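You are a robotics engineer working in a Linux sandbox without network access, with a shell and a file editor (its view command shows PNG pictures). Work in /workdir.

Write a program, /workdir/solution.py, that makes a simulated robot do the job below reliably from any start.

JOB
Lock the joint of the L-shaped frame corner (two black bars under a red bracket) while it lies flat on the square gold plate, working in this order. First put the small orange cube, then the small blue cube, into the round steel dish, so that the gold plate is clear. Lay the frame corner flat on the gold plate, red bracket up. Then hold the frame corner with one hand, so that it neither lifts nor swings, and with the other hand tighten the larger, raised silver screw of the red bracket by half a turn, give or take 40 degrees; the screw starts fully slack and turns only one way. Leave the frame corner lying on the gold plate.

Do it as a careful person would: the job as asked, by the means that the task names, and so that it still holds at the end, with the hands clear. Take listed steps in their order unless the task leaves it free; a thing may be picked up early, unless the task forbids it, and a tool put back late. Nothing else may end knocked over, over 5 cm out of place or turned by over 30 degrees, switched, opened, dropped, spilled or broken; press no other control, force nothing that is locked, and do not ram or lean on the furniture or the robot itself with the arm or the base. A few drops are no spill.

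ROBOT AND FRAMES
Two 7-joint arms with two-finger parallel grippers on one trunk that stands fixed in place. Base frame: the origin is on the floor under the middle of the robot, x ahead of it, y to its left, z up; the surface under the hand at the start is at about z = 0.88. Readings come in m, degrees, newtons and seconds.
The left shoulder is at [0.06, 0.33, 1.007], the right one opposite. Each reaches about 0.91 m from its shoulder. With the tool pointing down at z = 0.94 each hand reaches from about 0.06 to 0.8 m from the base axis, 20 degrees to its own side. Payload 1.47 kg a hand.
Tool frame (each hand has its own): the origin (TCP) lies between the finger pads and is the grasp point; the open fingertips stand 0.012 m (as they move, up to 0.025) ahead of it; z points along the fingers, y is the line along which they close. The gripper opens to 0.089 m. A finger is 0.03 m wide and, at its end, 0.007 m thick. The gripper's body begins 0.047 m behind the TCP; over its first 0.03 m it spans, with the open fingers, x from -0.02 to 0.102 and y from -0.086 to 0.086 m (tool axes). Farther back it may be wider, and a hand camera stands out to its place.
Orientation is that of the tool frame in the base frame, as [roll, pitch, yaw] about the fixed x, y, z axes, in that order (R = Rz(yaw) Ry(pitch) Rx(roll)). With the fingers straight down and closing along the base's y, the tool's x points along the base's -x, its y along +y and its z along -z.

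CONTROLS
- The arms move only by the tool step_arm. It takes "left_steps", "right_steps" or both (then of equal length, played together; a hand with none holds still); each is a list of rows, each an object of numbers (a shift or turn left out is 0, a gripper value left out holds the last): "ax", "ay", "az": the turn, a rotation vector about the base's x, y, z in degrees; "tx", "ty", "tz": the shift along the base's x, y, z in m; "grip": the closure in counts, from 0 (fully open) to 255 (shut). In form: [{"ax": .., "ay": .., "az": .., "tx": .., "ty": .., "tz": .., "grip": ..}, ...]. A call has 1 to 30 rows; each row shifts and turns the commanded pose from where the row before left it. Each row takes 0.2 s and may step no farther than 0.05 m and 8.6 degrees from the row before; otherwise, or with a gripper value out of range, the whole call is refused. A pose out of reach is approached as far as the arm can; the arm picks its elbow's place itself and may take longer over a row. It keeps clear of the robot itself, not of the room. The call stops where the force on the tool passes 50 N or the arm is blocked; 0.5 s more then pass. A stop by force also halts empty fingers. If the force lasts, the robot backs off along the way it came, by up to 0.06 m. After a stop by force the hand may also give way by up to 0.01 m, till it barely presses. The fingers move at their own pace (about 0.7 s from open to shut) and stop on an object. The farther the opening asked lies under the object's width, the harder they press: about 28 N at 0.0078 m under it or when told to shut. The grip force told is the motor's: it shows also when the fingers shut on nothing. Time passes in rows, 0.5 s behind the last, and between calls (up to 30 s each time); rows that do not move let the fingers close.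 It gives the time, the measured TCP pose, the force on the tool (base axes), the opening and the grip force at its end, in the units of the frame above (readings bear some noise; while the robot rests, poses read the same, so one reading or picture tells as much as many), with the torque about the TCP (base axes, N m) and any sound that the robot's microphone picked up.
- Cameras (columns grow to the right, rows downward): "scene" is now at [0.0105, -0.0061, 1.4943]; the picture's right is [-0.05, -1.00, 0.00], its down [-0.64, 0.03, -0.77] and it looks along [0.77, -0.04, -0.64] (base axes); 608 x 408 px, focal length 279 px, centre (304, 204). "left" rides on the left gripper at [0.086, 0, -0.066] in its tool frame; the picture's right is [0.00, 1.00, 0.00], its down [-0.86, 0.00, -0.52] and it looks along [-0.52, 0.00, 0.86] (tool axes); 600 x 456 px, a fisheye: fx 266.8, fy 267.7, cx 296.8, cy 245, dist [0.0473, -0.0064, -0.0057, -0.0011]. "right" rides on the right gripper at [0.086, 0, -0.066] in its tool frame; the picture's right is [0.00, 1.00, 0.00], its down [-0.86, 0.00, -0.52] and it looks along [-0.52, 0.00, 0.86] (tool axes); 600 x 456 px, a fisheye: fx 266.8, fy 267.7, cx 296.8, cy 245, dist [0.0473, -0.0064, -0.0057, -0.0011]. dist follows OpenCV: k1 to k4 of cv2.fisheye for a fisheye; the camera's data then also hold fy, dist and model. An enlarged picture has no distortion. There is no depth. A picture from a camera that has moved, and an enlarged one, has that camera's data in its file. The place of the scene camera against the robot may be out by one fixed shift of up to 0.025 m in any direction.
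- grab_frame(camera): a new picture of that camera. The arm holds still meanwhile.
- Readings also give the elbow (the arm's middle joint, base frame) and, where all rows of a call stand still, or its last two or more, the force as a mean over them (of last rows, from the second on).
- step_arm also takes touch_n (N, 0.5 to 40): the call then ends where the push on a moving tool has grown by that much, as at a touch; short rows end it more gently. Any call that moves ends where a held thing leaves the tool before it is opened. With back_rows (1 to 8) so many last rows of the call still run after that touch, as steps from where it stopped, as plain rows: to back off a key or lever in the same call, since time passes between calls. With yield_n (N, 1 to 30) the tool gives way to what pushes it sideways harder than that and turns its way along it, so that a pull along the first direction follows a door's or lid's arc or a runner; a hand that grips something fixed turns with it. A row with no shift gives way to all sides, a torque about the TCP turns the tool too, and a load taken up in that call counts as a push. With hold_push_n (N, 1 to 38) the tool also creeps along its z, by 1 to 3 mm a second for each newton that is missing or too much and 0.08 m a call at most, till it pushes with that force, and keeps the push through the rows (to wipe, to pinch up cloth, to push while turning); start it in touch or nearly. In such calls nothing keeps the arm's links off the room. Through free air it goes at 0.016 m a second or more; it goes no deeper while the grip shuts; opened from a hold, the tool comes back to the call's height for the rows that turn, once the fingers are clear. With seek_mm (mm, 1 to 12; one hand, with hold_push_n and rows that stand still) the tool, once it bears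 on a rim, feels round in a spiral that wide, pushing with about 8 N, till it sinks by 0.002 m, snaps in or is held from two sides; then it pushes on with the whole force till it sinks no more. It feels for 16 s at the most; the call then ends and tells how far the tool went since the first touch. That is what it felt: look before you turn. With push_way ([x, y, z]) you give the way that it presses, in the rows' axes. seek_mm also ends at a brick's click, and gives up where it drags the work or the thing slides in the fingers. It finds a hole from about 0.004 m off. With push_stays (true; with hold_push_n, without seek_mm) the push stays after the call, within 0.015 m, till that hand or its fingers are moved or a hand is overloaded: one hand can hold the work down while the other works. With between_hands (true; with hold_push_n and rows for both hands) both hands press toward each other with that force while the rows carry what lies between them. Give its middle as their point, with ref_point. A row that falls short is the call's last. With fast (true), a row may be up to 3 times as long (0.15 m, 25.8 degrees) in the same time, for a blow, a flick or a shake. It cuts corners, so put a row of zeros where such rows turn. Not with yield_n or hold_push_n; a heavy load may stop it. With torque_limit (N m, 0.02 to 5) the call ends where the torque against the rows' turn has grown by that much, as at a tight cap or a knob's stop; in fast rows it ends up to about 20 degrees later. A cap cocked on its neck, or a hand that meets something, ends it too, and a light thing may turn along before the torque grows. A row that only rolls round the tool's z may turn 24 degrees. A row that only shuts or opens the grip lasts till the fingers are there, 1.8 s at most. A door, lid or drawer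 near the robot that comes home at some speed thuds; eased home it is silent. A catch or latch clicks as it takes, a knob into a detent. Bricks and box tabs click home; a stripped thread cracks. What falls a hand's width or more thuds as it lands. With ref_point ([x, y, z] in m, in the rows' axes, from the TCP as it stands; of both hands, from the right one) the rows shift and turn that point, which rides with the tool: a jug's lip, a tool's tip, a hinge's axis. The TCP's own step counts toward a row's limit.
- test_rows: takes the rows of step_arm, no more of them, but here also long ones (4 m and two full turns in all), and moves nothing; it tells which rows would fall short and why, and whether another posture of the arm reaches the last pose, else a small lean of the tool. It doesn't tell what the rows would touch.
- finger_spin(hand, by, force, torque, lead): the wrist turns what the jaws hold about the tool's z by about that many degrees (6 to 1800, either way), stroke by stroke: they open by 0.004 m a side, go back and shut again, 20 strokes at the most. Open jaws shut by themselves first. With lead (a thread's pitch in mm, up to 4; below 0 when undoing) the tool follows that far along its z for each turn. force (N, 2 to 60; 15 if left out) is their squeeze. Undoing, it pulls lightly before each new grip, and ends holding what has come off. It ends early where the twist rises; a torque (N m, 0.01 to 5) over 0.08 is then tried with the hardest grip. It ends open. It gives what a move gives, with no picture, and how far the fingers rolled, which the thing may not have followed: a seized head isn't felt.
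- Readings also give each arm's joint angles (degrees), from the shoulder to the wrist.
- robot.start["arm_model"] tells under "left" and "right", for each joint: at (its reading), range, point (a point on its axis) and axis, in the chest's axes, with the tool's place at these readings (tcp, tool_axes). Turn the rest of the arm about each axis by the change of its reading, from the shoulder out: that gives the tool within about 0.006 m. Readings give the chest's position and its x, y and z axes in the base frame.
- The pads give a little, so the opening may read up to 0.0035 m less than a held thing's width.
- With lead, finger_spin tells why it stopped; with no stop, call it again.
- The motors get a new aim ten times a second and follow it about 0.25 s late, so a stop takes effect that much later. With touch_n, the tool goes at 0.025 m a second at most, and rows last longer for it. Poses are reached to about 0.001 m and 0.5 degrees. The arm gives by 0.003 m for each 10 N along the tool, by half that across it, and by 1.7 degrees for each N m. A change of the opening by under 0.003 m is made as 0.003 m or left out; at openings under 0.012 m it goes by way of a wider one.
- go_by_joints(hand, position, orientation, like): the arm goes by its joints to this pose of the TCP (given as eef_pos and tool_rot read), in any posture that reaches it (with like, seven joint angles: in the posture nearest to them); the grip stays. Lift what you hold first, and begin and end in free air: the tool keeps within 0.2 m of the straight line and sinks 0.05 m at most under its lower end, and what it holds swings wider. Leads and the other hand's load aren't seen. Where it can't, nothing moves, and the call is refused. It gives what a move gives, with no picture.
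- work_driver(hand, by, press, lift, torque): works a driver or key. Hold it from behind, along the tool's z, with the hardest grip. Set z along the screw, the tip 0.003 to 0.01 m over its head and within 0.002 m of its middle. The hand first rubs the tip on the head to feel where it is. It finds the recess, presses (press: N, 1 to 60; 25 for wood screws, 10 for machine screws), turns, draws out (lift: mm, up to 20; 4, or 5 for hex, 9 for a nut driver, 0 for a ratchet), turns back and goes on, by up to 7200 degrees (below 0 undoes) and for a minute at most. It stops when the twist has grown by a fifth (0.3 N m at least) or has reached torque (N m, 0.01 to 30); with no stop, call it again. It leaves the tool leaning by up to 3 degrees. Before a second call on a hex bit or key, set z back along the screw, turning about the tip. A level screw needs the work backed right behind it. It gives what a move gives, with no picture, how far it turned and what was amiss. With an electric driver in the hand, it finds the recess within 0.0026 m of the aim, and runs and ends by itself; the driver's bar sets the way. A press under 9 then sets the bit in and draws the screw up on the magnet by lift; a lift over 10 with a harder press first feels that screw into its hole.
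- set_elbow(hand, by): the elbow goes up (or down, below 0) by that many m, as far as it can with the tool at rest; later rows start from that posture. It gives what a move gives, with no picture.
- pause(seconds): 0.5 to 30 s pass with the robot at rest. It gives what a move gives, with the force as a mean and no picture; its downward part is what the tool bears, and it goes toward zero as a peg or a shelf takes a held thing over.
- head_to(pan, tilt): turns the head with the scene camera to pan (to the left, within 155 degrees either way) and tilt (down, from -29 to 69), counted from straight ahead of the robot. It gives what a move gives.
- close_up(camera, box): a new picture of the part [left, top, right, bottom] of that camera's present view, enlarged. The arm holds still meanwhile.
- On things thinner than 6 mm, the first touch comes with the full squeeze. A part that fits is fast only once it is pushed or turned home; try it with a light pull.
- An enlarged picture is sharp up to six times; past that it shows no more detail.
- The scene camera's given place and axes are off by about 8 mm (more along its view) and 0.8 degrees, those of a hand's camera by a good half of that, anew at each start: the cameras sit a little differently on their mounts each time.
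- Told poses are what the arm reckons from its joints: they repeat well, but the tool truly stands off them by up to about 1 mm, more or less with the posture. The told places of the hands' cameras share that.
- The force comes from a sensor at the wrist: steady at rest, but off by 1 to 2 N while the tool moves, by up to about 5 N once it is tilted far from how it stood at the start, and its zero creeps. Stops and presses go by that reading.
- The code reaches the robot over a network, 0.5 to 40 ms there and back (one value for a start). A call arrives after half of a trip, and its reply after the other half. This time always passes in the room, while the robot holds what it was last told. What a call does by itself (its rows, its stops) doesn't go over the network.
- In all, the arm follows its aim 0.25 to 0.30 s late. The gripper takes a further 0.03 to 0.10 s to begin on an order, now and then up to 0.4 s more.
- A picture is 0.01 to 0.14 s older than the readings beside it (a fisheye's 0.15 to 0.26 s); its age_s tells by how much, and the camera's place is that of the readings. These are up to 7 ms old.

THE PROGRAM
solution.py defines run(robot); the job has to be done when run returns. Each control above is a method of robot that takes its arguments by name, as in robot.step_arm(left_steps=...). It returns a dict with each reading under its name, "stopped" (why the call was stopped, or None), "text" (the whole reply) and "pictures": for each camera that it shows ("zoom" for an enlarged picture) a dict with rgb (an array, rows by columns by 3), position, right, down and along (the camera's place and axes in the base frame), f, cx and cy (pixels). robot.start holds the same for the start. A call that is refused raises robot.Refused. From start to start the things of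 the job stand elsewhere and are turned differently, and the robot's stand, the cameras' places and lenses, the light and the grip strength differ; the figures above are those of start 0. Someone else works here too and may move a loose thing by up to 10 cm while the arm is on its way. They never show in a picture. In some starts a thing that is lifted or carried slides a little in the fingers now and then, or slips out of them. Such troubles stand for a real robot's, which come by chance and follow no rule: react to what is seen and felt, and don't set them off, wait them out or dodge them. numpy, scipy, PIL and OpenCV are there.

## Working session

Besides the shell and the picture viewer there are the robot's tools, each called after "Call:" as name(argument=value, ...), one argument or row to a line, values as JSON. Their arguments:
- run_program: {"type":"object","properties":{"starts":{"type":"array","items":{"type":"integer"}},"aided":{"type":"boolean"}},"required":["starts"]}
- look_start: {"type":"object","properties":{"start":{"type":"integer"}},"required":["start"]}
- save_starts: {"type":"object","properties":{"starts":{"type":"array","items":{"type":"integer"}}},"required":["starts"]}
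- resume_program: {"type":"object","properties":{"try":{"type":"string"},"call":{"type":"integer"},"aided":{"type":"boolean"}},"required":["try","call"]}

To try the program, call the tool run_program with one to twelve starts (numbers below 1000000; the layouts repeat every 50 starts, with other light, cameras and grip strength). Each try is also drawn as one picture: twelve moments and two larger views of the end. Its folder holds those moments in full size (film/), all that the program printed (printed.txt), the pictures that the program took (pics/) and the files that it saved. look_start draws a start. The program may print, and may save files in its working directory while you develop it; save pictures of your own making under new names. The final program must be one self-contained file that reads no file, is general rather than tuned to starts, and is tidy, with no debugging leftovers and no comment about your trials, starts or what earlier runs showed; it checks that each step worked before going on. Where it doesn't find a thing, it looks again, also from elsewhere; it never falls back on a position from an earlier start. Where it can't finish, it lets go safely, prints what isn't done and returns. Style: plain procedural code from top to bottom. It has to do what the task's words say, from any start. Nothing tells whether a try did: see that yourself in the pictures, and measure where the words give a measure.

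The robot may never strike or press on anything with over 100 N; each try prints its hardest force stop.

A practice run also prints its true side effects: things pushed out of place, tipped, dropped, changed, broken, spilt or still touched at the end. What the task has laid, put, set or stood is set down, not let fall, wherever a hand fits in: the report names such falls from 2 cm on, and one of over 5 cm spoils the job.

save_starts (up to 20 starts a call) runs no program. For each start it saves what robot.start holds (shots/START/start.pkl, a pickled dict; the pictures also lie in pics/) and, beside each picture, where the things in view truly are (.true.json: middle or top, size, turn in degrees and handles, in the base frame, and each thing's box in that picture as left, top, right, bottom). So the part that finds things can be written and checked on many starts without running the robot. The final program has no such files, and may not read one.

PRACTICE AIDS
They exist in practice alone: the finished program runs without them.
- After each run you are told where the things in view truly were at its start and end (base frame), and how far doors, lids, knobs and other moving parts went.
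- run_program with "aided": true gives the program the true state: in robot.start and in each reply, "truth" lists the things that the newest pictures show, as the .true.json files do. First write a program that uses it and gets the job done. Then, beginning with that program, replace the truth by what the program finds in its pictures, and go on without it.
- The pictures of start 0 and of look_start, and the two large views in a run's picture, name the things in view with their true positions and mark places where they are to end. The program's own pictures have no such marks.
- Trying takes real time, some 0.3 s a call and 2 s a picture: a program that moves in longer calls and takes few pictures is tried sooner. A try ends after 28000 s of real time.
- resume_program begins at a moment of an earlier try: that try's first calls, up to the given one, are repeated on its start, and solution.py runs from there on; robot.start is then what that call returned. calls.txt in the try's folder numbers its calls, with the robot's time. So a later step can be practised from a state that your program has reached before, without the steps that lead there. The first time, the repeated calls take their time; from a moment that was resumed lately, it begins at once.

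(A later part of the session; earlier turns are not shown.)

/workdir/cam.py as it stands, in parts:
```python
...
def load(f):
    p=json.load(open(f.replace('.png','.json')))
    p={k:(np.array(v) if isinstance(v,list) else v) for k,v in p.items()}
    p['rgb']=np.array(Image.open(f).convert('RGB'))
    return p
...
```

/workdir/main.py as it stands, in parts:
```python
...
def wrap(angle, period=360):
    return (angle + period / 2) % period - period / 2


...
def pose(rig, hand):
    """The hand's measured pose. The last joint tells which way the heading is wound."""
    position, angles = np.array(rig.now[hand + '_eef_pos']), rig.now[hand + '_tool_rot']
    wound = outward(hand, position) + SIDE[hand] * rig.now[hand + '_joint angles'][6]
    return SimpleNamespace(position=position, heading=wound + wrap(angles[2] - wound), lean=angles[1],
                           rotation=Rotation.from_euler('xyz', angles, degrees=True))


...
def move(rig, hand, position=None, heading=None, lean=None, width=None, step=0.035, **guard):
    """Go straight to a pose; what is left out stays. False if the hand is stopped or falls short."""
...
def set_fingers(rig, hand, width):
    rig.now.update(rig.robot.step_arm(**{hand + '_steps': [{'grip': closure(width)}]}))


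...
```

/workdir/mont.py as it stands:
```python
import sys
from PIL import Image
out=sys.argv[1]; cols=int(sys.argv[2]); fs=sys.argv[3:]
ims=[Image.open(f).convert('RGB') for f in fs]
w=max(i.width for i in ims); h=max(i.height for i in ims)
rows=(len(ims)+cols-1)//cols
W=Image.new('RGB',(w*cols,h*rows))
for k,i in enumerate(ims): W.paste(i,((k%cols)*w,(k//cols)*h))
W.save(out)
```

```bash
cd /workdir && tail -60 runs/011_start7/printed.txt | cut -c1-260; ls runs/011_start7 runs/011_start7/pics | tail -80; sed -n 135,160p runs/011_start7/calls.txt | cut -c1-250
```

```text
  624_zoom screw OK  m 0.55 q 1.65 d 0.21 [  0.5191   0.0816 -24.9678] err [-0.9  0.6] true 86.8 turned 88.4
626 fingers [0.5191, 0.082, 0.926] 0.0086 28.0 F [0.0, -2.4, 0.3] holder 0.0152 [-0.1, 0.7, 0.3] [0.2, 0.15, 0.26]
628 fingers [0.5187, 0.0831, 0.926] 0.0175 0.1 F [-0.1, 0.5, 0.0] holder 0.0152 [0.2, -1.8, 0.4] [0.21, 0.19, 0.1]
  630_zoom screw OK  m 0.61 q 1.69 d 0.22 [  0.5198   0.0815 -24.9686] err [-0.2  0.5] true 87.0 turned 89.1
632 fingers [0.5194, 0.081, 0.9266] 0.0086 28.0 F [-0.1, -0.1, -0.3] holder 0.0148 [-0.2, -1.7, 0.3] [0.25, 0.1, 0.16]
634 fingers [0.5198, 0.0809, 0.9261] 0.0175 0.0 F [-0.3, 0.3, 0.1] holder 0.0148 [0.1, -1.5, 0.3] [0.21, 0.15, 0.12]
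  636_zoom screw OK  m 0.56 q 1.64 d 0.21 [ 0.5196  0.0817 34.174 ] err [-0.4  0.7] true 87.6 turned 89.1
638 fingers [0.5195, 0.0816, 0.9271] 0.0086 27.8 F [0.1, -1.0, -0.5] holder 0.0148 [-0.2, -0.5, 0.3] [0.17, 0.1, 0.15]
640 fingers [0.5195, 0.0819, 0.9275] 0.0175 0.1 F [0.1, -0.2, -0.6] holder 0.0148 [0.0, -1.4, 0.2] [0.2, 0.09, 0.12]
  642_zoom screw OK  m 0.61 q 1.45 d 0.18 [ 0.5192  0.0815 33.7654] err [-0.8  0.5] true 87.7 turned 90.0
  650_left gold plate OK  m 0.43 c 0.64 [0.5005 0.0498] 0.4 err [-0.5 -0.2] yaw 0.4
  653_left frame corner OK  m 0.65 c 0.93 [0.4977 0.0489] 182.4 err [-1.3 -0.1] yaw 0.4
  656_left frame corner OK  m 0.70 c 0.96 [0.4979 0.0493] 182.3 err [-1.1  0.3] yaw 0.3
659 take_hold left ['frame corner'] -> True [0.4375, 0.0786, 0.9131] h -178 l 35 w 0.0152 28.0 F [0.0, -1.8, 0.0] T [0.24, 0.04, 0.17] elb 1.30
  666_zoom screw OK  m 0.67 q 1.61 d 0.20 [ 0.5194  0.0812 34.1932] err [-0.6  0.2] true 87.7 turned 90.4
  669_zoom screw OK  m 0.36 q 1.45 d 0.19 [ 0.5194  0.0811 34.6586] err [-0.6  0.1] true 87.7 turned 90.4
  672_zoom screw OK  m 0.24 q 1.40 d 0.17 [  0.5193   0.0813 -24.7099] err [-0.7  0.3] true 87.7 turned 90.4
  mount [ 1.9 -4.5 -0.3 -1.5 -0.1 -6.7] [0.5194 0.0812] miss 0.10
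  677_zoom screw OK  m 0.52 q 1.64 d 0.20 [ 0.5191  0.0816 34.5129] err [0.1 0.6] true 87.7 turned 90.4
679 fingers [0.5188, 0.0816, 0.9271] 0.0086 27.9 F [0.0, -0.7, -0.2] holder 0.0152 [-0.1, -1.2, 0.3] [0.25, 0.12, 0.22]
681 fingers [0.5189, 0.0818, 0.9274] 0.0175 0.0 F [-0.1, 0.2, -0.3] holder 0.0148 [0.3, -1.6, 0.4] [0.2, 0.12, 0.15]
  683_zoom screw OK  m 0.55 q 1.65 d 0.21 [  0.519    0.0817 -24.7129] err [0.  0.7] true 87.8 turned 90.4
685 fingers [0.5194, 0.0815, 0.9269] 0.0086 28.2 F [0.2, -0.7, -0.4] holder 0.0148 [-0.1, -1.0, 0.5] [0.2, 0.1, 0.19]
687 fingers [0.5188, 0.0817, 0.9273] 0.0175 0.0 F [0.1, 0.0, -0.5] holder 0.0148 [0.2, -1.6, 0.3] [0.22, 0.09, 0.14]
  689_zoom screw OK  m 0.60 q 1.47 d 0.18 [ 0.5194  0.0816 33.9636] err [0.4 0.6] true 87.9 turned 89.6
691 fingers [0.5199, 0.0818, 0.9268] 0.0086 28.5 F [0.1, -0.5, -0.3] holder 0.0148 [-0.1, -1.2, 0.4] [0.2, 0.1, 0.16]
693 fingers [0.5198, 0.082, 0.9272] 0.0175 0.0 F [-0.2, 0.0, -0.6] holder 0.0148 [0.1, -1.5, 0.3] [0.21, 0.08, 0.12]
  695_zoom screw OK  m 0.64 q 1.49 d 0.18 [ 0.519   0.0817 33.6972] err [-0.   0.7] true 88.4 turned 90.9
697 fingers [0.5193, 0.0819, 0.9261] 0.0086 28.0 F [0.6, -1.1, -0.3] holder 0.0148 [-0.5, -0.6, 0.3] [0.21, 0.09, 0.25]
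699 fingers [0.5189, 0.082, 0.9268] 0.0175 0.0 F [-0.3, 0.0, -0.3] holder 0.0148 [0.1, -1.8, 0.4] [0.22, 0.09, 0.14]
  701_zoom screw OK  m 0.62 q 1.48 d 0.19 [ 0.5193  0.0818 33.3798] err [0.3 0.8] true 88.6 turned 91.2
703 fingers [0.5198, 0.0817, 0.927] 0.0086 28.0 F [0.0, -0.5, -0.1] holder 0.0152 [0.1, -0.9, 0.3] [0.23, 0.11, 0.21]
705 fingers [0.5197, 0.0817, 0.9273] 0.0175 0.1 F [-0.2, 0.0, -0.3] holder 0.0148 [0.3, -1.7, 0.3] [0.22, 0.11, 0.13]
  707_zoom screw OK  m 0.62 q 1.49 d 0.18 [ 0.5193  0.0816 33.0093] err [0.3 0.6] true 88.6 turned 91.5
709 fingers [0.5189, 0.0816, 0.9266] 0.0086 28.1 F [-0.3, -0.5, 0.0] holder 0.0152 [0.2, -1.1, 0.4] [0.21, 0.08, 0.16]
711 fingers [0.5188, 0.082, 0.9271] 0.0175 0.0 F [-0.1, 0.0, -0.3] holder 0.0152 [0.2, -1.6, 0.3] [0.22, 0.09, 0.13]
  713_zoom screw OK  m 0.62 q 1.49 d 0.19 [ 0.5195  0.0814 32.7377] err [0.5 0.4] true 89.0 turned 91.9
715 fingers [0.5194, 0.0812, 0.9264] 0.0086 27.9 F [-1.5, 0.2, -0.1] holder 0.0148 [1.6, -1.5, 0.2] [0.23, 0.08, 0.15]
717 fingers [0.5207, 0.0809, 0.927] 0.0175 0.0 F [-0.4, -0.1, -0.1] holder 0.0148 [0.3, -1.6, 0.4] [0.23, 0.1, 0.14]
  719_zoom screw OK  m 0.63 q 1.52 d 0.20 [ 0.5191  0.0816 32.5316] err [0.1 0.6] true 89.5 turned 92.1
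721 fingers [0.5192, 0.0812, 0.9271] 0.0086 27.7 F [0.3, -0.5, -0.4] holder 0.0148 [-0.3, -1.0, 0.2] [0.2, 0.09, 0.15]
723 fingers [0.5186, 0.0813, 0.9273] 0.0175 0.0 F [-0.2, -0.1, -0.4] holder 0.0148 [0.1, -1.4, 0.6] [0.18, 0.09, 0.12]
  725_zoom screw OK  m 0.59 q 1.48 d 0.20 [ 0.519   0.0817 31.8722] err [0.  0.7] true 89.5 turned 92.4
727 fingers [0.5191, 0.0816, 0.9271] 0.0086 27.3 F [0.4, -0.9, -0.3] holder 0.0148 [-0.3, -0.4, 0.3] [0.18, 0.1, 0.18]
729 fingers [0.5184, 0.0817, 0.9273] 0.0175 0.0 F [-0.2, 0.2, -0.4] holder 0.0148 [0.3, -1.6, 0.2] [0.21, 0.1, 0.14]
  731_zoom screw OK  m 0.59 q 1.48 d 0.21 [ 0.5189  0.0816 32.0933] err [-0.1  0.6] true 89.6 turned 93.0
733 fingers [0.5197, 0.0816, 0.9268] 0.0086 27.8 F [0.0, -0.3, -0.5] holder 0.0148 [-0.1, -1.1, 0.3] [0.21, 0.08, 0.15]
735 fingers [0.5195, 0.0817, 0.9272] 0.0183 0.0 F [-0.1, 0.2, -0.4] holder 0.0148 [0.2, -1.5, 0.6] [0.2, 0.12, 0.12]
  737_zoom screw OK  m 0.64 q 1.54 d 0.20 [ 0.5191  0.0815 31.6393] err [0.1 0.5] true 90.2 turned 92.8
739 fingers [0.5193, 0.0819, 0.9273] 0.0086 27.8 F [0.2, -0.9, -0.4] holder 0.0148 [0.0, -0.7, 0.7] [0.17, 0.09, 0.2]
741 fingers [0.5186, 0.082, 0.9274] 0.0183 0.0 F [-0.1, 0.2, -0.3] holder 0.0148 [0.2, -1.7, 0.4] [0.22, 0.1, 0.14]
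  743_zoom screw OK  m 0.61 q 1.52 d 0.22 [ 0.5191  0.0813 31.6537] err [0.1 0.3] true 90.3 turned 93.2
745 fingers [0.5195, 0.0815, 0.927] 0.0086 27.7 F [0.1, -0.1, -0.5] holder 0.0148 [0.0, -1.4, 0.3] [0.23, 0.1, 0.17]
747 fingers [0.5197, 0.0813, 0.9272] 0.0183 0.0 F [0.0, 0.2, 0.0] holder 0.0148 [0.2, -1.8, 0.2] [0.23, 0.09, 0.17]
  749_zoom screw OK  m 0.62 q 1.54 d 0.20 [ 0.519   0.0816 31.8847] err [-0.   0.6] true 90.5 turned 93.2
  757_left gold plate OK  m 0.43 c 0.64 [0.5015 0.0503] 0.3 err [0.5 0.3] yaw 0.3
  760_left frame corner OK  m 0.65 c 0.93 [0.4975 0.0492] 182.9 err [-1.5  0.2] yaw 0.9
Stopped: the screw has turned by 93 degrees only. Not done: tighten the screw; check the result
760 lower right [] -> 1.1211000000000002 [0.2797, -0.401, 1.1491] h -0 l 0 w 0.0889 0.1 F [-0.2, 0.1, -0.4] T [-0.01, -0.05, -0.01] elb 1.25
760 lower left [] -> 1.012847795583498 [0.5068, 0.0805, 1.0409] h -29 l 0 w 0.0889 0.0 F [0.3, -0.4, -0.3] T [0.07, 0.02, -0.01] elb 1.29
593_left.json
593_left.png
596_left.json
596_left.png
599_left.json
599_left.png
610_zoom.json
610_zoom.png
613_zoom.json
613_zoom.png
616_zoom.json
616_zoom.png
621_zoom.json
621_zoom.png
627_zoom.json
627_zoom.png
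633_zoom.json
633_zoom.png
639_zoom.json
639_zoom.png
645_zoom.json
645_zoom.png
652_zoom.json
652_zoom.png
658_zoom.json
658_zoom.png
664_zoom.json
664_zoom.png
670_zoom.json
670_zoom.png
676_zoom.json
676_zoom.png
682_zoom.json
682_zoom.png
689_zoom.json
689_zoom.png
695_zoom.json
695_zoom.png
703_left.json
703_left.png
706_left.json
706_left.png
709_left.json
709_left.png
720_zoom.json
720_zoom.png
723_zoom.json
723_zoom.png
726_zoom.json
726_zoom.png
731_zoom.json
731_zoom.png
737_zoom.json
737_zoom.png
743_zoom.json
743_zoom.png
749_zoom.json
749_zoom.png
755_zoom.json
755_zoom.png
762_zoom.json
762_zoom.png
768_zoom.json
768_zoom.png
774_zoom.json
774_zoom.png
780_zoom.json
780_zoom.png
786_zoom.json
786_zoom.png
792_zoom.json
792_zoom.png
798_zoom.json
798_zoom.png
804_zoom.json
804_zoom.png
813_left.json
813_left.png
816_left.json
816_left.png
135 236.9 s step_arm
136 237.9 s pause
137 237.9 s close_up
138 239.2 s step_arm
139 242.8 s step_arm
140 243.6 s step_arm
141 244.6 s pause
142 244.6 s close_up
143 246.1 s step_arm
144 247.0 s step_arm
145 248.9 s step_arm
146 249.8 s step_arm
147 250.8 s pause
148 250.8 s close_up
149 252.8 s step_arm
150 253.7 s step_arm
151 256.4 s step_arm
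152 258.0 s step_arm
153 259.1 s pause
154 259.1 s close_up
155 261.0 s step_arm
156 261.9 s step_arm
157 263.9 s step_arm
158 264.8 s step_arm
159 265.8 s pause
160 265.8 s close_up
```

```bash
cd /workdir && cat > exp3.py <<'EOF'

def run(robot):
    rig = SimpleNamespace(robot=robot, now=dict(robot.start), at={}, mount={}, turned=0)
    rig.now.update(robot.pause(seconds=0.5))
    def ang():
        r=robot.grab_frame(camera='right')
        return [t['now'] for t in r['truth'] if t['name']=='frame corner screw'][0]
    def p(t):
        n=rig.now; print(' ',t,n['right_eef_pos'],n['right_tool_rot'],'w',n['right_gripper_width'],'T',n['right_torque'][2],'F',n['right_wrist_force'],'t',n['time_s'], n['stopped'])
    def roll(by, n, **kw):
        rig.now.update(robot.step_arm(right_steps=[{'az':by/n}]*n, **kw))
    a=ang()
    roll(30,3)
    for n,kw in ((3,{}),(30,{}),(3,{'fast':True}),(9,{}),(3,{})):
        print('rows',n,kw)
        set_fingers(rig,'right',0); p('grip phi %.0f'%((pose(rig,'right').heading+a)%60))
        roll(-60,n,**kw); b=ang(); p('%.1f'%(b-a)); a=b
        set_fingers(rig,'right',0.018); roll(60,3); p('open')
EOF
cat main.py exp3.py > solution.py
```

```text
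(no output)
```

Call:
resume_program(
  try="011_start7",
  call=148,
  aided=true,
)

```text
start 7: the program ran to its end; ended at 280 s after 28 calls; force stops 0; side effects: frame corner is still touched; picture: runs/017_start7/film.png
truly, at the start (base frame, m): orange test cube middle [0.52, 0.02, 0.891], turned -90.0 degrees; steel parts dish middle [0.723, 0.02, 0.901], turned -174.0 degrees; blue test cube middle [0.48, 0.08, 0.891], turned -90.0 degrees; frame corner middle [0.527, -0.114, 0.889], turned 24.0 degrees; gold build plate top [0.5, 0.05, 0.881], turned -90.0 degrees; gold build plate middle [0.5, 0.05, 0.881], turned -90.0 degrees; spares case latch middle [0.656, -0.28, 0.965], slid to 0.0 (shut 0.0, open 0.026); spares case lid middle [0.716, -0.323, 0.977], turned to -0.0 degrees (shut 0.0, open 96.0)
truly, at the end (base frame, m): orange test cube middle [0.746, 0.009, 0.904], turned -25.0 degrees; steel parts dish middle [0.723, 0.02, 0.901], turned -174.0 degrees; blue test cube middle [0.699, 0.03, 0.904], turned -115.0 degrees; frame corner middle [0.499, 0.049, 0.891], turned -180.0 degrees; gold build plate top [0.5, 0.05, 0.881], turned -90.0 degrees; frame corner screw middle [0.521, 0.08, 0.904], turned to 144.1 degrees (shut 0.0, open 1440.0); gold build plate middle [0.5, 0.05, 0.881], turned -90.0 degrees; spares case latch middle [0.656, -0.28, 0.965], slid to 0.0 (shut 0.0, open 0.026); filament dryer cord middle [0.909, 0.141, 0.891]; glass wash jar middle [0.64, 0.47, 0.925], turned -90.0 degrees; filament dryer dial middle [0.854, 0.33, 0.923], turned to 0.0 degrees (shut 0.0, open 180.0); spares case middle [0.714, -0.321, 0.924], turned -125.0 degrees
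truly, parts that move: spares case latch slides from 0 (shut) to 26 (open) mm: 0 at the start, 0 to 0 on the way, 0 at the end; spares case lid turns from 0 (shut) to 96 (open) degrees: -0 at the start, -0 to -0 on the way, -0 at the end; frame corner screw turns from 0 (shut) to 1440 (open) degrees: 15.8 at the start, 15.8 to 144.1 on the way, 144.1 at the end; filament dryer dial turns from 0 (shut) to 180 (open) degrees: 0 at the start, 0 to 0 on the way, 0 at the end
rows 3 {}
  grip phi 23 [0.5212, 0.0803, 0.927] [180.0, 0.1, 7.7] w 0.0086 T 0.01 F [0.1, -0.4, -0.4] t 253.8 None
  25.4 [0.521, 0.0803, 0.9276] [-179.8, 0.2, -52.2] w 0.0086 T 0.07 F [0.5, -0.1, -0.4] t 255.0 None
  open [0.5209, 0.0809, 0.927] [-179.9, 0.0, 7.8] w 0.0183 T 0.0 F [-0.4, -0.3, -0.4] t 257.0 None
rows 30 {}
  grip phi 49 [0.521, 0.0806, 0.9269] [-180.0, 0.0, 7.9] w 0.0086 T 0.01 F [0.0, -0.9, -0.4] t 257.9 None
  5.6 [0.5214, 0.0808, 0.9273] [-179.9, 0.3, -52.1] w 0.0086 T 0.07 F [-0.4, -0.1, -0.2] t 264.4 None
  open [0.5208, 0.0807, 0.9265] [180.0, 0.1, 7.8] w 0.0183 T -0.01 F [-0.3, -0.1, -0.4] t 266.5 None
rows 3 {'fast': True}
  grip phi 55 [0.5211, 0.0804, 0.927] [180.0, 0.1, 7.8] w 0.0086 T 0.03 F [0.0, -0.6, -0.5] t 267.4 None
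  44.1 [0.5213, 0.0807, 0.9271] [-179.9, 0.3, -52.4] w 0.0086 T 0.02 F [0.1, 0.3, -0.4] t 268.5 None
  open [0.5211, 0.0809, 0.9267] [180.0, 0.2, 7.7] w 0.0179 T -0.01 F [0.0, -0.2, -0.3] t 270.7 None
rows 9 {}
  grip phi 39 [0.5211, 0.0807, 0.9266] [180.0, 0.2, 7.7] w 0.0086 T -0.02 F [0.0, -0.7, -0.4] t 271.6 None
  14.9 [0.5213, 0.0805, 0.9271] [-180.0, 0.4, -52.4] w 0.0086 T 0.04 F [0.0, 0.1, -0.2] t 273.9 None
  open [0.5201, 0.0805, 0.9272] [179.9, 0.2, 7.7] w 0.0183 T 0.0 F [-0.2, 0.0, -0.4] t 276.0 None
rows 3 {}
  grip phi 54 [0.5203, 0.0804, 0.9272] [179.9, 0.2, 7.8] w 0.0086 T 0.01 F [0.2, -0.6, -0.2] t 276.9 None
  38.3 [0.5205, 0.0808, 0.9274] [-179.9, 0.4, -52.5] w 0.0086 T 0.01 F [0.1, 0.3, -0.4] t 278.0 None
  open [0.5206, 0.0807, 0.9272] [180.0, 0.2, 7.7] w 0.0175 T -0.01 F [-0.2, -0.1, -0.4] t 280.1 None
```

```bash
cd /workdir && cat > exp3.py <<'EOF'

def run(robot):
    rig = SimpleNamespace(robot=robot, now=dict(robot.start), at={}, mount={}, turned=0)
    rig.now.update(robot.pause(seconds=0.5))
    def ang():
        r=robot.grab_frame(camera='right')
        return [t['now'] for t in r['truth'] if t['name']=='frame corner screw'][0]
    def p(t):
        n=rig.now; print(' ',t,n['right_eef_pos'],n['right_tool_rot'],'w',n['right_gripper_width'],'T',n['right_torque'][2],'F',n['right_wrist_force'],'t',n['time_s'], n['stopped'])
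    def roll(by, n, **kw):
        rig.now.update(robot.step_arm(right_steps=[{'az':by/n}]*n, **kw))
    a=ang()
    roll(46,3)
    for n,kw in ((2,{}),)*6+((1,{'fast':True}),)*6:
        set_fingers(rig,'right',0); phi=(pose(rig,'right').heading+a)%60
        try: roll(-47.5,n,**kw)
        except robot.Refused as e: print(e); roll(-47.5,2,fast=True)
        b=ang(); p('%d %s phi %.0f: %.1f -> %.1f'%(n,kw,phi,b-a,b)); a=b
        set_fingers(rig,'right',0.018); roll(47.5,3)
EOF
cat main.py exp3.py > solution.py
```

```text
(no output)
```

Call:
resume_program(
  try="011_start7",
  call=148,
  aided=true,
)

```text
start 7: the program ran to its end; ended at 300 s after 69 calls; force stops 0; side effects: frame corner is still touched; picture: runs/018_start7/film.png
truly, at the start (base frame, m): orange test cube middle [0.52, 0.02, 0.891], turned -90.0 degrees; steel parts dish middle [0.723, 0.02, 0.901], turned -174.0 degrees; blue test cube middle [0.48, 0.08, 0.891], turned -90.0 degrees; frame corner middle [0.527, -0.114, 0.889], turned 24.0 degrees; gold build plate top [0.5, 0.05, 0.881], turned -90.0 degrees; gold build plate middle [0.5, 0.05, 0.881], turned -90.0 degrees; spares case latch middle [0.656, -0.28, 0.965], slid to 0.0 (shut 0.0, open 0.026); spares case lid middle [0.716, -0.323, 0.977], turned to -0.0 degrees (shut 0.0, open 96.0)
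truly, at the end (base frame, m): orange test cube middle [0.746, 0.009, 0.904], turned -25.0 degrees; steel parts dish middle [0.723, 0.02, 0.901], turned -174.0 degrees; blue test cube middle [0.699, 0.03, 0.904], turned -115.0 degrees; frame corner middle [0.5, 0.049, 0.891], turned -180.0 degrees; gold build plate top [0.5, 0.05, 0.881], turned -90.0 degrees; frame corner screw middle [0.521, 0.081, 0.903], turned to 193.1 degrees (shut 0.0, open 1440.0); gold build plate middle [0.5, 0.05, 0.881], turned -90.0 degrees; spares case latch middle [0.656, -0.28, 0.965], slid to 0.0 (shut 0.0, open 0.026); filament dryer cord middle [0.909, 0.141, 0.891]; glass wash jar middle [0.64, 0.47, 0.925], turned -90.0 degrees; filament dryer dial middle [0.854, 0.33, 0.923], turned to 0.0 degrees (shut 0.0, open 180.0); spares case middle [0.714, -0.321, 0.924], turned -125.0 degrees
truly, parts that move: spares case latch slides from 0 (shut) to 26 (open) mm: 0 at the start, 0 to 0 on the way, 0 at the end; spares case lid turns from 0 (shut) to 96 (open) degrees: -0 at the start, -0 to -0 on the way, -0 at the end; frame corner screw turns from 0 (shut) to 1440 (open) degrees: 15.8 at the start, 15.8 to 193.1 on the way, 193.1 at the end; filament dryer dial turns from 0 (shut) to 180 (open) degrees: 0 at the start, 0 to 0 on the way, 0 at the end
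  2 {} phi 40: 2.6 -> 18.4 [0.5208, 0.0805, 0.9274] [-179.9, 0.3, -23.7] w 0.0086 T 0.02 F [0.3, -0.4, 0.0] t 254.8 None
  2 {} phi 42: 6.2 -> 24.6 [0.5208, 0.0804, 0.9274] [-180.0, 0.2, -24.1] w 0.0086 T 0.03 F [-0.1, 0.0, -0.2] t 258.7 None
  2 {} phi 48: 10.0 -> 34.6 [0.5207, 0.0803, 0.9276] [-179.9, 0.3, -24.2] w 0.0086 T 0.02 F [-1.2, 0.2, -0.4] t 262.6 None
  2 {} phi 58: 35.4 -> 70.0 [0.5212, 0.0806, 0.9267] [-179.9, 0.4, -23.9] w 0.0086 T 0.06 F [0.3, -0.6, 0.0] t 266.4 None
  2 {} phi 34: 7.5 -> 77.5 [0.5207, 0.0808, 0.9272] [180.0, 0.3, -23.8] w 0.0086 T 0.05 F [0.0, -0.6, -0.2] t 270.3 None
  2 {} phi 41: 5.4 -> 82.9 [0.5209, 0.0806, 0.9272] [-179.9, 0.4, -23.8] w 0.0086 T 0.03 F [-0.2, 0.3, -0.2] t 274.3 None
row 1 steps farther than a row can; nothing moved
  1 {'fast': True} phi 46: 12.2 -> 95.1 [0.5209, 0.0804, 0.9271] [-179.9, 0.3, -23.9] w 0.0086 T 0.03 F [-0.1, -0.2, -0.3] t 278.2 None
row 1 steps farther than a row can; nothing moved
  1 {'fast': True} phi 59: 39.1 -> 134.2 [0.5211, 0.0806, 0.9268] [-179.9, 0.4, -23.7] w 0.0086 T 0.07 F [0.2, -0.5, -0.5] t 282.1 None
row 1 steps farther than a row can; nothing moved
  1 {'fast': True} phi 38: 3.5 -> 137.7 [0.5211, 0.0806, 0.9273] [-179.9, 0.4, -23.9] w 0.0086 T 0.02 F [-0.1, 0.0, -0.2] t 285.9 None
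row 1 steps farther than a row can; nothing moved
  1 {'fast': True} phi 41: 4.7 -> 142.4 [0.5209, 0.0806, 0.9272] [-179.9, 0.4, -24.2] w 0.0086 T 0.03 F [-0.1, -0.6, -0.1] t 289.8 None
row 1 steps farther than a row can; nothing moved
  1 {'fast': True} phi 46: 12.1 -> 154.5 [0.5208, 0.0806, 0.927] [-179.9, 0.4, -23.9] w 0.0086 T 0.0 F [0.2, 0.5, -0.4] t 293.7 None
row 1 steps farther than a row can; nothing moved
  1 {'fast': True} phi 58: 38.6 -> 193.1 [0.5206, 0.0809, 0.927] [-179.7, 0.0, -24.2] w 0.0086 T 0.04 F [-0.4, -0.6, -0.1] t 297.7 None
```

```bash
cd /workdir && ls runs/018_start7 runs/018_start7/pics runs/018_start7/film | head -60; python3 mont.py /tmp/m.png 2 runs/011_start7/pics/621_zoom.png $(ls runs/018_start7/pics/*right.png | sed -n 3p)
```

```text
runs/018_start7:
calls.txt
film
film.png
pics
printed.txt
solution.py

runs/018_start7/film:
00_251s.png
01_251s.png
02_265s.png
03_265s.png
04_265s.png
05_279s.png
06_279s.png
07_295s.png
08_295s.png
09_295s.png
10_300s.png
11_300s.png

runs/018_start7/pics:
179_zoom.json
179_zoom.png
181_right.json
181_right.png
185_right.json
185_right.png
190_right.json
190_right.png
195_right.json
195_right.png
201_right.json
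201_right.png
206_right.json
206_right.png
211_right.json
211_right.png
217_right.json
217_right.png
224_right.json
224_right.png
230_right.json
230_right.png
236_right.json
236_right.png
242_right.json
242_right.png
249_right.json
249_right.png
```

View /tmp/m.png

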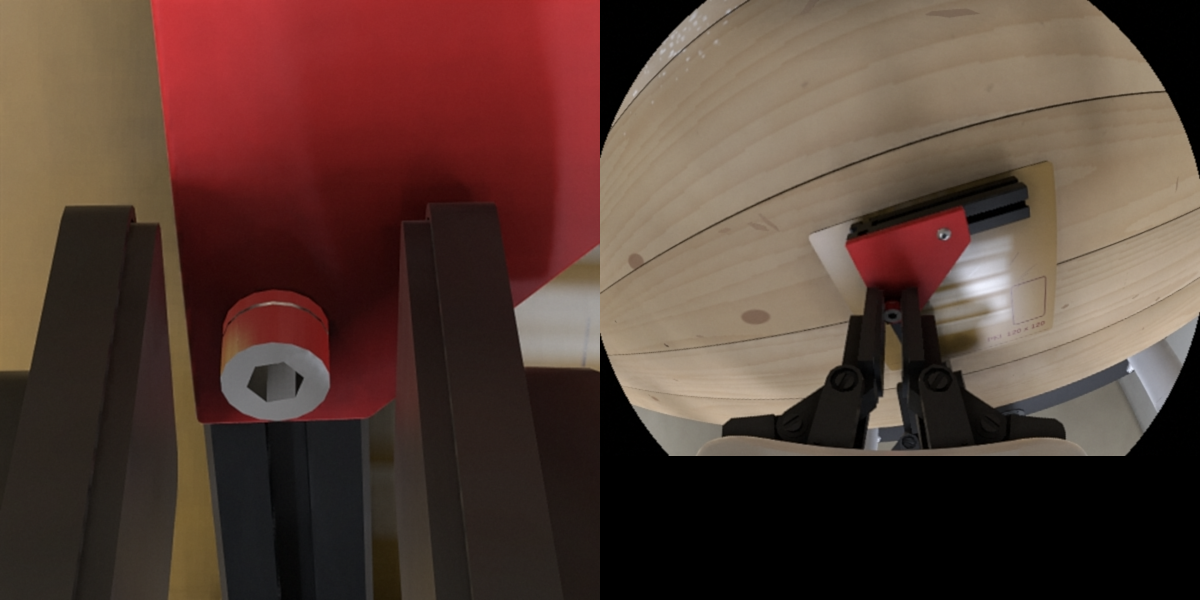

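```bash
cd /workdir && cat > exp3.py <<'EOF'

def run(robot):
    rig = SimpleNamespace(robot=robot, now=dict(robot.start), at={}, mount={}, turned=0)
    rig.now.update(robot.pause(seconds=0.5))
    def ang():
        r=robot.grab_frame(camera='right')
        return [t['now'] for t in r['truth'] if t['name']=='frame corner screw'][0]
    def p(t):
        n=rig.now; print(' ',t,n['right_eef_pos'],n['right_tool_rot'],'w',n['right_gripper_width'],n['right_grasp_force'],'T',n['right_torque'][2],'F',n['right_wrist_force'], n['stopped'])
    def roll(by, n, dz=0, **kw):
        rig.now.update(robot.step_arm(right_steps=[{'az':by/n,'tz':dz/n}]*n, **kw))
    a=ang()
    for dz in (0,0.0015,0.001):
      print('dz',dz)
      for want,n in ((54,2),(57,2),(0,2),(3,2),(58,7),(58,2)):
        h=24+wrap(want-a-24,60)
        roll(h-pose(rig,'right').heading,14,dz); dz=0
        set_fingers(rig,'right',0); phi=(pose(rig,'right').heading+a)%60
        roll(-47.5,n)
        b=ang(); p('%d phi %.0f: %.1f -> %.1f'%(n,phi,b-a,b)); a=b
        set_fingers(rig,'right',0.018)
EOF
cat main.py exp3.py > solution.py
```

```text
(no output)
```

Call:
resume_program(
  try="011_start7",
  call=148,
  aided=true,
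)

```text
start 7: the program ran to its end; ended at 366 s after 92 calls; force stops 0; side effects: frame corner is still touched; picture: runs/019_start7/film.png
truly, at the start (base frame, m): orange test cube middle [0.52, 0.02, 0.891], turned -90.0 degrees; steel parts dish middle [0.723, 0.02, 0.901], turned -174.0 degrees; blue test cube middle [0.48, 0.08, 0.891], turned -90.0 degrees; frame corner middle [0.527, -0.114, 0.889], turned 24.0 degrees; gold build plate top [0.5, 0.05, 0.881], turned -90.0 degrees; gold build plate middle [0.5, 0.05, 0.881], turned -90.0 degrees; spares case latch middle [0.656, -0.28, 0.965], slid to 0.0 (shut 0.0, open 0.026); spares case lid middle [0.716, -0.323, 0.977], turned to -0.0 degrees (shut 0.0, open 96.0)
truly, at the end (base frame, m): orange test cube middle [0.746, 0.009, 0.904], turned -25.0 degrees; steel parts dish middle [0.723, 0.02, 0.901], turned -174.0 degrees; blue test cube middle [0.699, 0.03, 0.904], turned -115.0 degrees; frame corner middle [0.499, 0.049, 0.891], turned -180.0 degrees; gold build plate top [0.5, 0.05, 0.881], turned -90.0 degrees; frame corner screw middle [0.521, 0.08, 0.903], turned to 445.0 degrees (shut 0.0, open 1440.0); gold build plate middle [0.5, 0.05, 0.881], turned -90.0 degrees; spares case latch middle [0.656, -0.28, 0.965], slid to 0.0 (shut 0.0, open 0.026); filament dryer cord middle [0.909, 0.141, 0.891]; glass wash jar middle [0.64, 0.47, 0.925], turned -90.0 degrees; filament dryer dial middle [0.854, 0.33, 0.923], turned to 0.0 degrees (shut 0.0, open 180.0); spares case middle [0.714, -0.321, 0.924], turned -125.0 degrees
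truly, parts that move: spares case latch slides from 0 (shut) to 26 (open) mm: 0 at the start, 0 to 0 on the way, 0 at the end; spares case lid turns from 0 (shut) to 96 (open) degrees: -0 at the start, -0 to -0 on the way, -0 at the end; frame corner screw turns from 0 (shut) to 1440 (open) degrees: 15.8 at the start, 15.8 to 445 on the way, 445 at the end; filament dryer dial turns from 0 (shut) to 180 (open) degrees: 0 at the start, 0 to 0 on the way, 0 at the end
dz 0
  2 phi 54: 35.4 -> 51.2 [0.5207, 0.0808, 0.9273] [180.0, 0.1, -9.5] w 0.0086 28.0 T 0.05 F [0.0, -0.8, -0.3] None
  2 phi 57: 35.3 -> 86.5 [0.5209, 0.0808, 0.9267] [-180.0, 0.2, -41.6] w 0.0086 28.1 T 0.0 F [-0.2, 0.2, -0.1] None
  2 phi 60: 38.6 -> 125.1 [0.5209, 0.0806, 0.927] [-179.9, 0.4, -14.0] w 0.0086 27.6 T 0.04 F [0.1, -1.0, 0.0] None
  2 phi 3: 34.2 -> 159.3 [0.5211, 0.0808, 0.927] [-179.8, 0.1, -49.8] w 0.0086 27.5 T 0.02 F [0.3, -0.2, -0.3] None
  7 phi 58: 42.3 -> 201.6 [0.5212, 0.0803, 0.927] [180.0, 0.2, -28.8] w 0.0086 28.3 T 0.05 F [0.3, -0.4, -0.4] None
  2 phi 58: 38.7 -> 240.3 [0.5209, 0.0806, 0.9272] [-179.9, 0.2, -11.3] w 0.0086 27.8 T 0.04 F [0.3, -0.5, -0.5] None
dz 0.0015
  2 phi 54: 27.2 -> 267.5 [0.5209, 0.0805, 0.9286] [180.0, 0.2, 6.1] w 0.0086 27.9 T 0.02 F [0.0, -0.8, -0.1] None
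  2 phi 57: 38.0 -> 305.5 [0.5209, 0.0806, 0.9285] [180.0, 0.3, -17.8] w 0.0086 27.8 T 0.07 F [0.0, -0.6, -0.4] None
  2 phi 60: 32.8 -> 338.3 [0.5211, 0.0804, 0.9286] [179.8, 0.1, -53.1] w 0.0086 28.0 T 0.02 F [0.4, 0.4, -0.4] None
  2 phi 3: 29.4 -> 367.7 [0.5209, 0.0807, 0.9286] [-180.0, 0.4, -22.6] w 0.0086 27.7 T -0.01 F [-0.3, -0.5, -0.1] None
  7 phi 58: 19.5 -> 387.2 [0.5212, 0.0804, 0.9279] [179.9, 0.3, 3.0] w 0.0086 27.9 T 0.04 F [-0.1, -0.6, -0.3] None
  2 phi 58: 31.7 -> 418.9 [0.5213, 0.0808, 0.9285] [179.9, 0.4, -17.1] w 0.0086 27.9 T 0.02 F [-0.4, -0.2, -0.3] None
dz 0.001
  2 phi 54: 25.7 -> 444.6 [0.5211, 0.081, 0.9297] [-180.0, 0.4, -52.2] w 0.0086 27.7 T 0.03 F [0.1, -0.2, -0.2] None
  2 phi 57: 0.4 -> 445.0 [0.5209, 0.0811, 0.9315] [-180.0, -0.1, -15.7] w 0.0 22.3 T -0.01 F [0.2, -0.4, 0.5] stopped in row 2 (right hand): the held thing left the tool; the commanded pose is now the measured one
  2 phi 0: 0.0 -> 445.0 [0.5212, 0.081, 0.9316] [180.0, -0.1, -12.4] w 0.0 22.2 T 0.0 F [-0.1, -0.3, -0.4] None
  2 phi 3: 0.0 -> 445.0 [0.5204, 0.0814, 0.9318] [-180.0, 0.0, -9.6] w 0.0 22.4 T -0.01 F [0.1, -0.1, -0.2] None
  7 phi 58: 0.0 -> 445.0 [0.5206, 0.0812, 0.9317] [-180.0, -0.1, -14.4] w 0.0 22.4 T 0.0 F [0.3, -0.4, -0.4] None
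  2 phi 58: 0.0 -> 445.0 [0.521, 0.0803, 0.9317] [-180.0, -0.1, -14.6] w 0.0 22.5 T -0.01 F [-0.2, -0.3, -0.4] None
```

```bash
cd /workdir && sed -n 396,425p main.py && cat > exp3.py <<'EOF'

def run(robot):
    rig = SimpleNamespace(robot=robot, now=dict(robot.start), at={}, mount={}, turned=0)
    rig.now.update(robot.pause(seconds=0.5))
    for t in (0,0.5,1,2,3,5):
        try:
            r=robot.test_rows(right_steps=[{'az':22,'ax':22*np.radians(t)}]); print(t,r['text'][:300])
        except robot.Refused as e: print(t,'refused',e)
    move(rig,'right',pose(rig,'right').position+(0,0,0.03))
    for t in (0,0.5,1,2,3,5,8,12):
        try:
            s=1 if pose(rig,'right').heading<0 else -1
            rig.now.update(robot.step_arm(right_steps=[{'az':22*s,'ax':22*np.radians(t)}])); print(t,'ok',rig.now['right_tool_rot'])
        except robot.Refused as e: print(t,'refused',e)
EOF
cat main.py exp3.py > solution.py
```

```text
# ---------------------------------------------------------------- looking

def survey(rig):
    """Find the things not yet known: with the head's camera, then with each hand's from high up."""
    for camera in ('scene', 'left', 'right'):
        for hand in SIDE:
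            park(rig, hand)
        if camera in SIDE:
            travel(rig, camera, np.array([0.42, 0.08 * SIDE[camera], 1.2]), -160 * SIDE[camera], 0)
        picture = take_picture(rig, camera)
        for name in SHAPES:
            place = None if name in rig.at else find(picture, name, WORK_MIDDLE, WORK_REACH, TABLE)
            if place is not None:
                rig.at[name] = place
        if len(rig.at) == len(SHAPES):
            return
    raise Stuck('cannot see the ' + ' or the '.join(name for name in SHAPES if name not in rig.at))


def see(rig, picture, name):
    """Update a thing's place from a picture. False if it is not seen near where it was."""
    place = find(picture, name, middle(name, rig.at[name]), 0.14, floor_under(rig, name))
    if place is not None:
        rig.at[name] = place
    return place is not None


def top_point(rig, name):
    outline, height = SHAPES[name][:2]
    return at_height(placed(outline.mean(axis=0), rig.at[name]), floor_under(rig, name) + height)
```

Call:
resume_program(
  try="011_start7",
  call=148,
  aided=true,
)

```text
start 7: the program ran to its end; ended at 258 s after 16 calls; force stops 0; side effects: frame corner is still touched; picture: runs/020_start7/film.png
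truly, at the start (base frame, m): orange test cube middle [0.52, 0.02, 0.891], turned -90.0 degrees; steel parts dish middle [0.723, 0.02, 0.901], turned -174.0 degrees; blue test cube middle [0.48, 0.08, 0.891], turned -90.0 degrees; frame corner middle [0.527, -0.114, 0.889], turned 24.0 degrees; gold build plate top [0.5, 0.05, 0.881], turned -90.0 degrees; gold build plate middle [0.5, 0.05, 0.881], turned -90.0 degrees; spares case latch middle [0.656, -0.28, 0.965], slid to 0.0 (shut 0.0, open 0.026); spares case lid middle [0.716, -0.323, 0.977], turned to -0.0 degrees (shut 0.0, open 96.0)
truly, at the end (base frame, m): orange test cube middle [0.746, 0.009, 0.904], turned -25.0 degrees; steel parts dish middle [0.723, 0.02, 0.901], turned -174.0 degrees; blue test cube middle [0.699, 0.03, 0.904], turned -115.0 degrees; frame corner middle [0.5, 0.049, 0.891], turned -180.0 degrees; gold build plate top [0.5, 0.05, 0.881], turned -90.0 degrees; frame corner screw middle [0.521, 0.08, 0.904], turned to 15.8 degrees (shut 0.0, open 1440.0); gold build plate middle [0.5, 0.05, 0.881], turned -90.0 degrees; spares case latch middle [0.656, -0.28, 0.965], slid to 0.0 (shut 0.0, open 0.026); filament dryer cord middle [0.909, 0.141, 0.891]; glass wash jar middle [0.64, 0.47, 0.925], turned -90.0 degrees; filament dryer dial middle [0.854, 0.33, 0.923], turned to 0.0 degrees (shut 0.0, open 180.0); spares case lid middle [0.716, -0.323, 0.977], turned to -0.0 degrees (shut 0.0, open 96.0); spares case middle [0.714, -0.321, 0.924], turned -125.0 degrees
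truly, parts that move: spares case latch slides from 0 (shut) to 26 (open) mm: 0 at the start, 0 to 0 on the way, 0 at the end; spares case lid turns from 0 (shut) to 96 (open) degrees: -0 at the start, -0 to -0 on the way, -0 at the end; frame corner screw turns from 0 (shut) to 1440 (open) degrees: 15.8 at the start, 15.8 to 15.8 on the way, 15.8 at the end; filament dryer dial turns from 0 (shut) to 180 (open) degrees: 0 at the start, 0 to 0 on the way, 0 at the end
0 every row is in reach
0.5 every row is in reach
1 every row is in reach
2 every row is in reach
3 every row is in reach
5 every row is in reach
0 ok [-179.9, 0.1, -0.1]
0.5 ok [180.0, 0.0, 21.8]
1 ok [-179.6, 0.0, -0.6]
2 ok [-178.8, -0.2, 21.6]
3 ok [-177.5, -0.4, -0.6]
5 ok [-175.8, -0.4, 21.8]
8 ok [-172.8, -1.2, -0.5]
12 refused row 1 steps farther than a row can; nothing moved
```

```bash
cd /workdir && python3 - <<'EOF'
import json,glob,re
for s in range(20):
    fs=glob.glob(f'shots/{s}/pics/*scene*.true.json')
    t=json.load(open(fs[0]))
    t=t if isinstance(t,list) else t.get('things',t)
    print(s, '; '.join('%s %s'%(x['name'][:12], [round(v,2) for v in (x.get('centre') or x.get('top'))[:2]]) for x in t if (x.get('centre') or x.get('top'))))
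EOF
cat tv.py
```

```text
0 orange test  [0.47, 0.02]; steel parts  [0.65, -0.01]; blue test cu [0.43, 0.08]; frame corner [0.44, -0.29]; gold build p [0.45, 0.05]; gold build p [0.45, 0.05]; spares case  [0.61, -0.28]; spares case  [0.67, -0.32]; spares case [0.66, -0.32]
1 orange test  [0.47, -0.03]; steel parts  [0.62, -0.08]; blue test cu [0.43, 0.03]; frame corner [0.36, -0.2]; gold build p [0.45, 0.0]; frame corner [0.36, -0.17]; spares case  [0.61, -0.33]; gold build p [0.45, 0.0]; spares case  [0.67, -0.37]; spares case [0.66, -0.37]
2 orange test  [0.42, -0.03]; steel parts  [0.57, -0.03]; blue test cu [0.38, 0.03]; frame corner [0.28, -0.14]; gold build p [0.4, 0.0]; frame corner [0.27, -0.18]; spares case  [0.56, -0.33]; gold build p [0.4, 0.0]; spares case  [0.62, -0.37]; spares case [0.61, -0.37]
3 orange test  [0.52, 0.02]; steel parts  [0.64, -0.06]; blue test cu [0.48, 0.08]; frame corner [0.5, -0.2]; gold build p [0.5, 0.05]; gold build p [0.5, 0.05]; spares case  [0.66, -0.28]
4 orange test  [0.47, -0.03]; steel parts  [0.63, -0.03]; blue test cu [0.43, 0.03]; frame corner [0.43, -0.23]; gold build p [0.45, 0.0]; frame corner [0.42, -0.27]; gold build p [0.45, 0.0]; spares case  [0.61, -0.33]; spares case  [0.67, -0.37]
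5 orange test  [0.47, 0.02]; steel parts  [0.66, -0.06]; blue test cu [0.43, 0.08]; frame corner [0.38, -0.3]; gold build p [0.45, 0.05]; frame corner [0.4, -0.26]; spares case  [0.61, -0.28]; gold build p [0.45, 0.05]; spares case  [0.67, -0.32]; spares case [0.66, -0.32]
6 orange test  [0.47, 0.02]; steel parts  [0.67, 0.15]; blue test cu [0.43, 0.08]; frame corner [0.32, 0.04]; gold build p [0.45, 0.05]; frame corner [0.36, 0.02]; gold build p [0.45, 0.05]; spares case  [0.61, -0.28]; spares case  [0.67, -0.32]
7 orange test  [0.52, 0.02]; steel parts  [0.72, 0.02]; blue test cu [0.48, 0.08]; frame corner [0.53, -0.11]; gold build p [0.5, 0.05]; gold build p [0.5, 0.05]; spares case  [0.66, -0.28]; spares case  [0.72, -0.32]
8 orange test  [0.42, 0.02]; steel parts  [0.57, 0.07]; blue test cu [0.38, 0.08]; frame corner [0.29, -0.25]; gold build p [0.4, 0.05]; frame corner [0.33, -0.26]; gold build p [0.4, 0.05]; spares case  [0.56, -0.28]; spares case  [0.62, -0.32]; spares case [0.61, -0.32]
9 orange test  [0.47, -0.03]; steel parts  [0.65, 0.02]; blue test cu [0.43, 0.03]; frame corner [0.36, -0.26]; gold build p [0.45, 0.0]; frame corner [0.4, -0.26]; gold build p [0.45, 0.0]; spares case  [0.61, -0.33]; spares case  [0.67, -0.37]
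10 orange test  [0.47, 0.02]; steel parts  [0.59, -0.02]; blue test cu [0.43, 0.08]; frame corner [0.39, -0.35]; gold build p [0.45, 0.05]; frame corner [0.36, -0.32]; gold build p [0.45, 0.05]; spares case  [0.61, -0.28]; spares case  [0.67, -0.32]
11 orange test  [0.52, 0.07]; steel parts  [0.68, 0.07]; blue test cu [0.48, 0.13]; frame corner [0.43, -0.15]; gold build p [0.5, 0.1]; gold build p [0.5, 0.1]; spares case  [0.66, -0.23]; spares case  [0.72, -0.27]
12 orange test  [0.52, 0.02]; steel parts  [0.7, 0.07]; blue test cu [0.48, 0.08]; frame corner [0.49, -0.12]; gold build p [0.5, 0.05]; spares case  [0.66, -0.28]; gold build p [0.5, 0.05]; spares case  [0.72, -0.32]
13 orange test  [0.52, -0.03]; steel parts  [0.66, -0.07]; blue test cu [0.48, 0.03]; frame corner [0.37, -0.09]; gold build p [0.5, 0.0]; frame corner [0.34, -0.07]; gold build p [0.5, 0.0]; spares case  [0.66, -0.33]
14 orange test  [0.47, 0.02]; steel parts  [0.65, 0.16]; blue test cu [0.43, 0.08]; frame corner [0.61, -0.06]; gold build p [0.45, 0.05]; spares case  [0.61, -0.28]; gold build p [0.45, 0.05]; spares case  [0.67, -0.32]; spares case [0.66, -0.32]
15 orange test  [0.47, 0.02]; steel parts  [0.61, 0.07]; blue test cu [0.43, 0.08]; frame corner [0.31, 0.03]; gold build p [0.45, 0.05]; frame corner [0.28, 0.05]; gold build p [0.45, 0.05]; spares case  [0.61, -0.28]; spares case  [0.67, -0.32]
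16 orange test  [0.42, 0.02]; steel parts  [0.54, -0.06]; blue test cu [0.38, 0.08]; frame corner [0.34, -0.25]; gold build p [0.4, 0.05]; frame corner [0.34, -0.28]; gold build p [0.4, 0.05]; spares case  [0.56, -0.28]; spares case  [0.62, -0.32]; spares case [0.61, -0.32]
17 orange test  [0.52, 0.02]; steel parts  [0.67, 0.1]; blue test cu [0.48, 0.08]; frame corner [0.47, -0.13]; gold build p [0.5, 0.05]; gold build p [0.5, 0.05]; spares case  [0.66, -0.28]; spares case  [0.72, -0.32]
18 orange test  [0.47, 0.02]; steel parts  [0.6, 0.08]; blue test cu [0.43, 0.08]; frame corner [0.44, -0.22]; gold build p [0.45, 0.05]; frame corner [0.44, -0.26]; gold build p [0.45, 0.05]; spares case  [0.61, -0.28]; spares case  [0.67, -0.32]
19 orange test  [0.47, -0.03]; steel parts  [0.66, -0.03]; blue test cu [0.43, 0.03]; frame corner [0.35, -0.12]; gold build p [0.45, 0.0]; frame corner [0.32, -0.14]; spares case  [0.61, -0.33]; gold build p [0.45, 0.0]; spares case  [0.67, -0.37]; spares case [0.66, -0.37]
import pickle, json, time, sys
import numpy as np
from main import *
import main
NAMES={ORANGE:'orange test cube',BLUE:'blue test cube',DISH:'steel parts dish',PLATE:'gold build plate',FRAME:'frame corner'}
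res={}
for s in range(20):
    d=pickle.load(open(f'shots/{s}/start.pkl','rb'))
    for cam in ['scene','left','right']:
        T={t['name']:t for t in json.load(open(f'shots/{s}/pics/000_{cam}.true.json'))['things'] if 'centre' in t}
        p=dict(d['pictures'][cam]); p['eye'],p['axes']=mounted(p,np.zeros(6))
        for n,tn in NAMES.items():
            t0=time.time()
            find(p,n,WORK_MIDDLE,WORK_REACH,TABLE); m,c,pl=find.last
            t=T.get(tn)
            e=distance(middle(n,pl),t['centre']) if t else np.nan
            ey=wrap(pl[2]-t['yaw'],360 if n==FRAME else 90) if t and n!=DISH else 0
            res.setdefault((n,cam),[]).append((s,m,c,e*1000,ey,time.time()-t0))
np.set_printoptions(precision=2,suppress=True,linewidth=220)
for k,v in sorted(res.items()):
    v=np.array(v); ok=v[:,3]<(55 if k[1]=='scene' else 25)
    print(k,'n ok',ok.sum(),'match',np.percentile(v[ok,1],[0,50]),'contr',np.percentile(v[ok,2],[0,50]),'err',np.percentile(v[ok,3],[50,100]),'yaw',np.abs(v[ok,4]).max().round(1),'t',v[:,5].mean().round(2))
    if (~ok).any(): print('    bad',[tuple(np.round(r[:4],2).tolist()) for r in v[~ok]])
```

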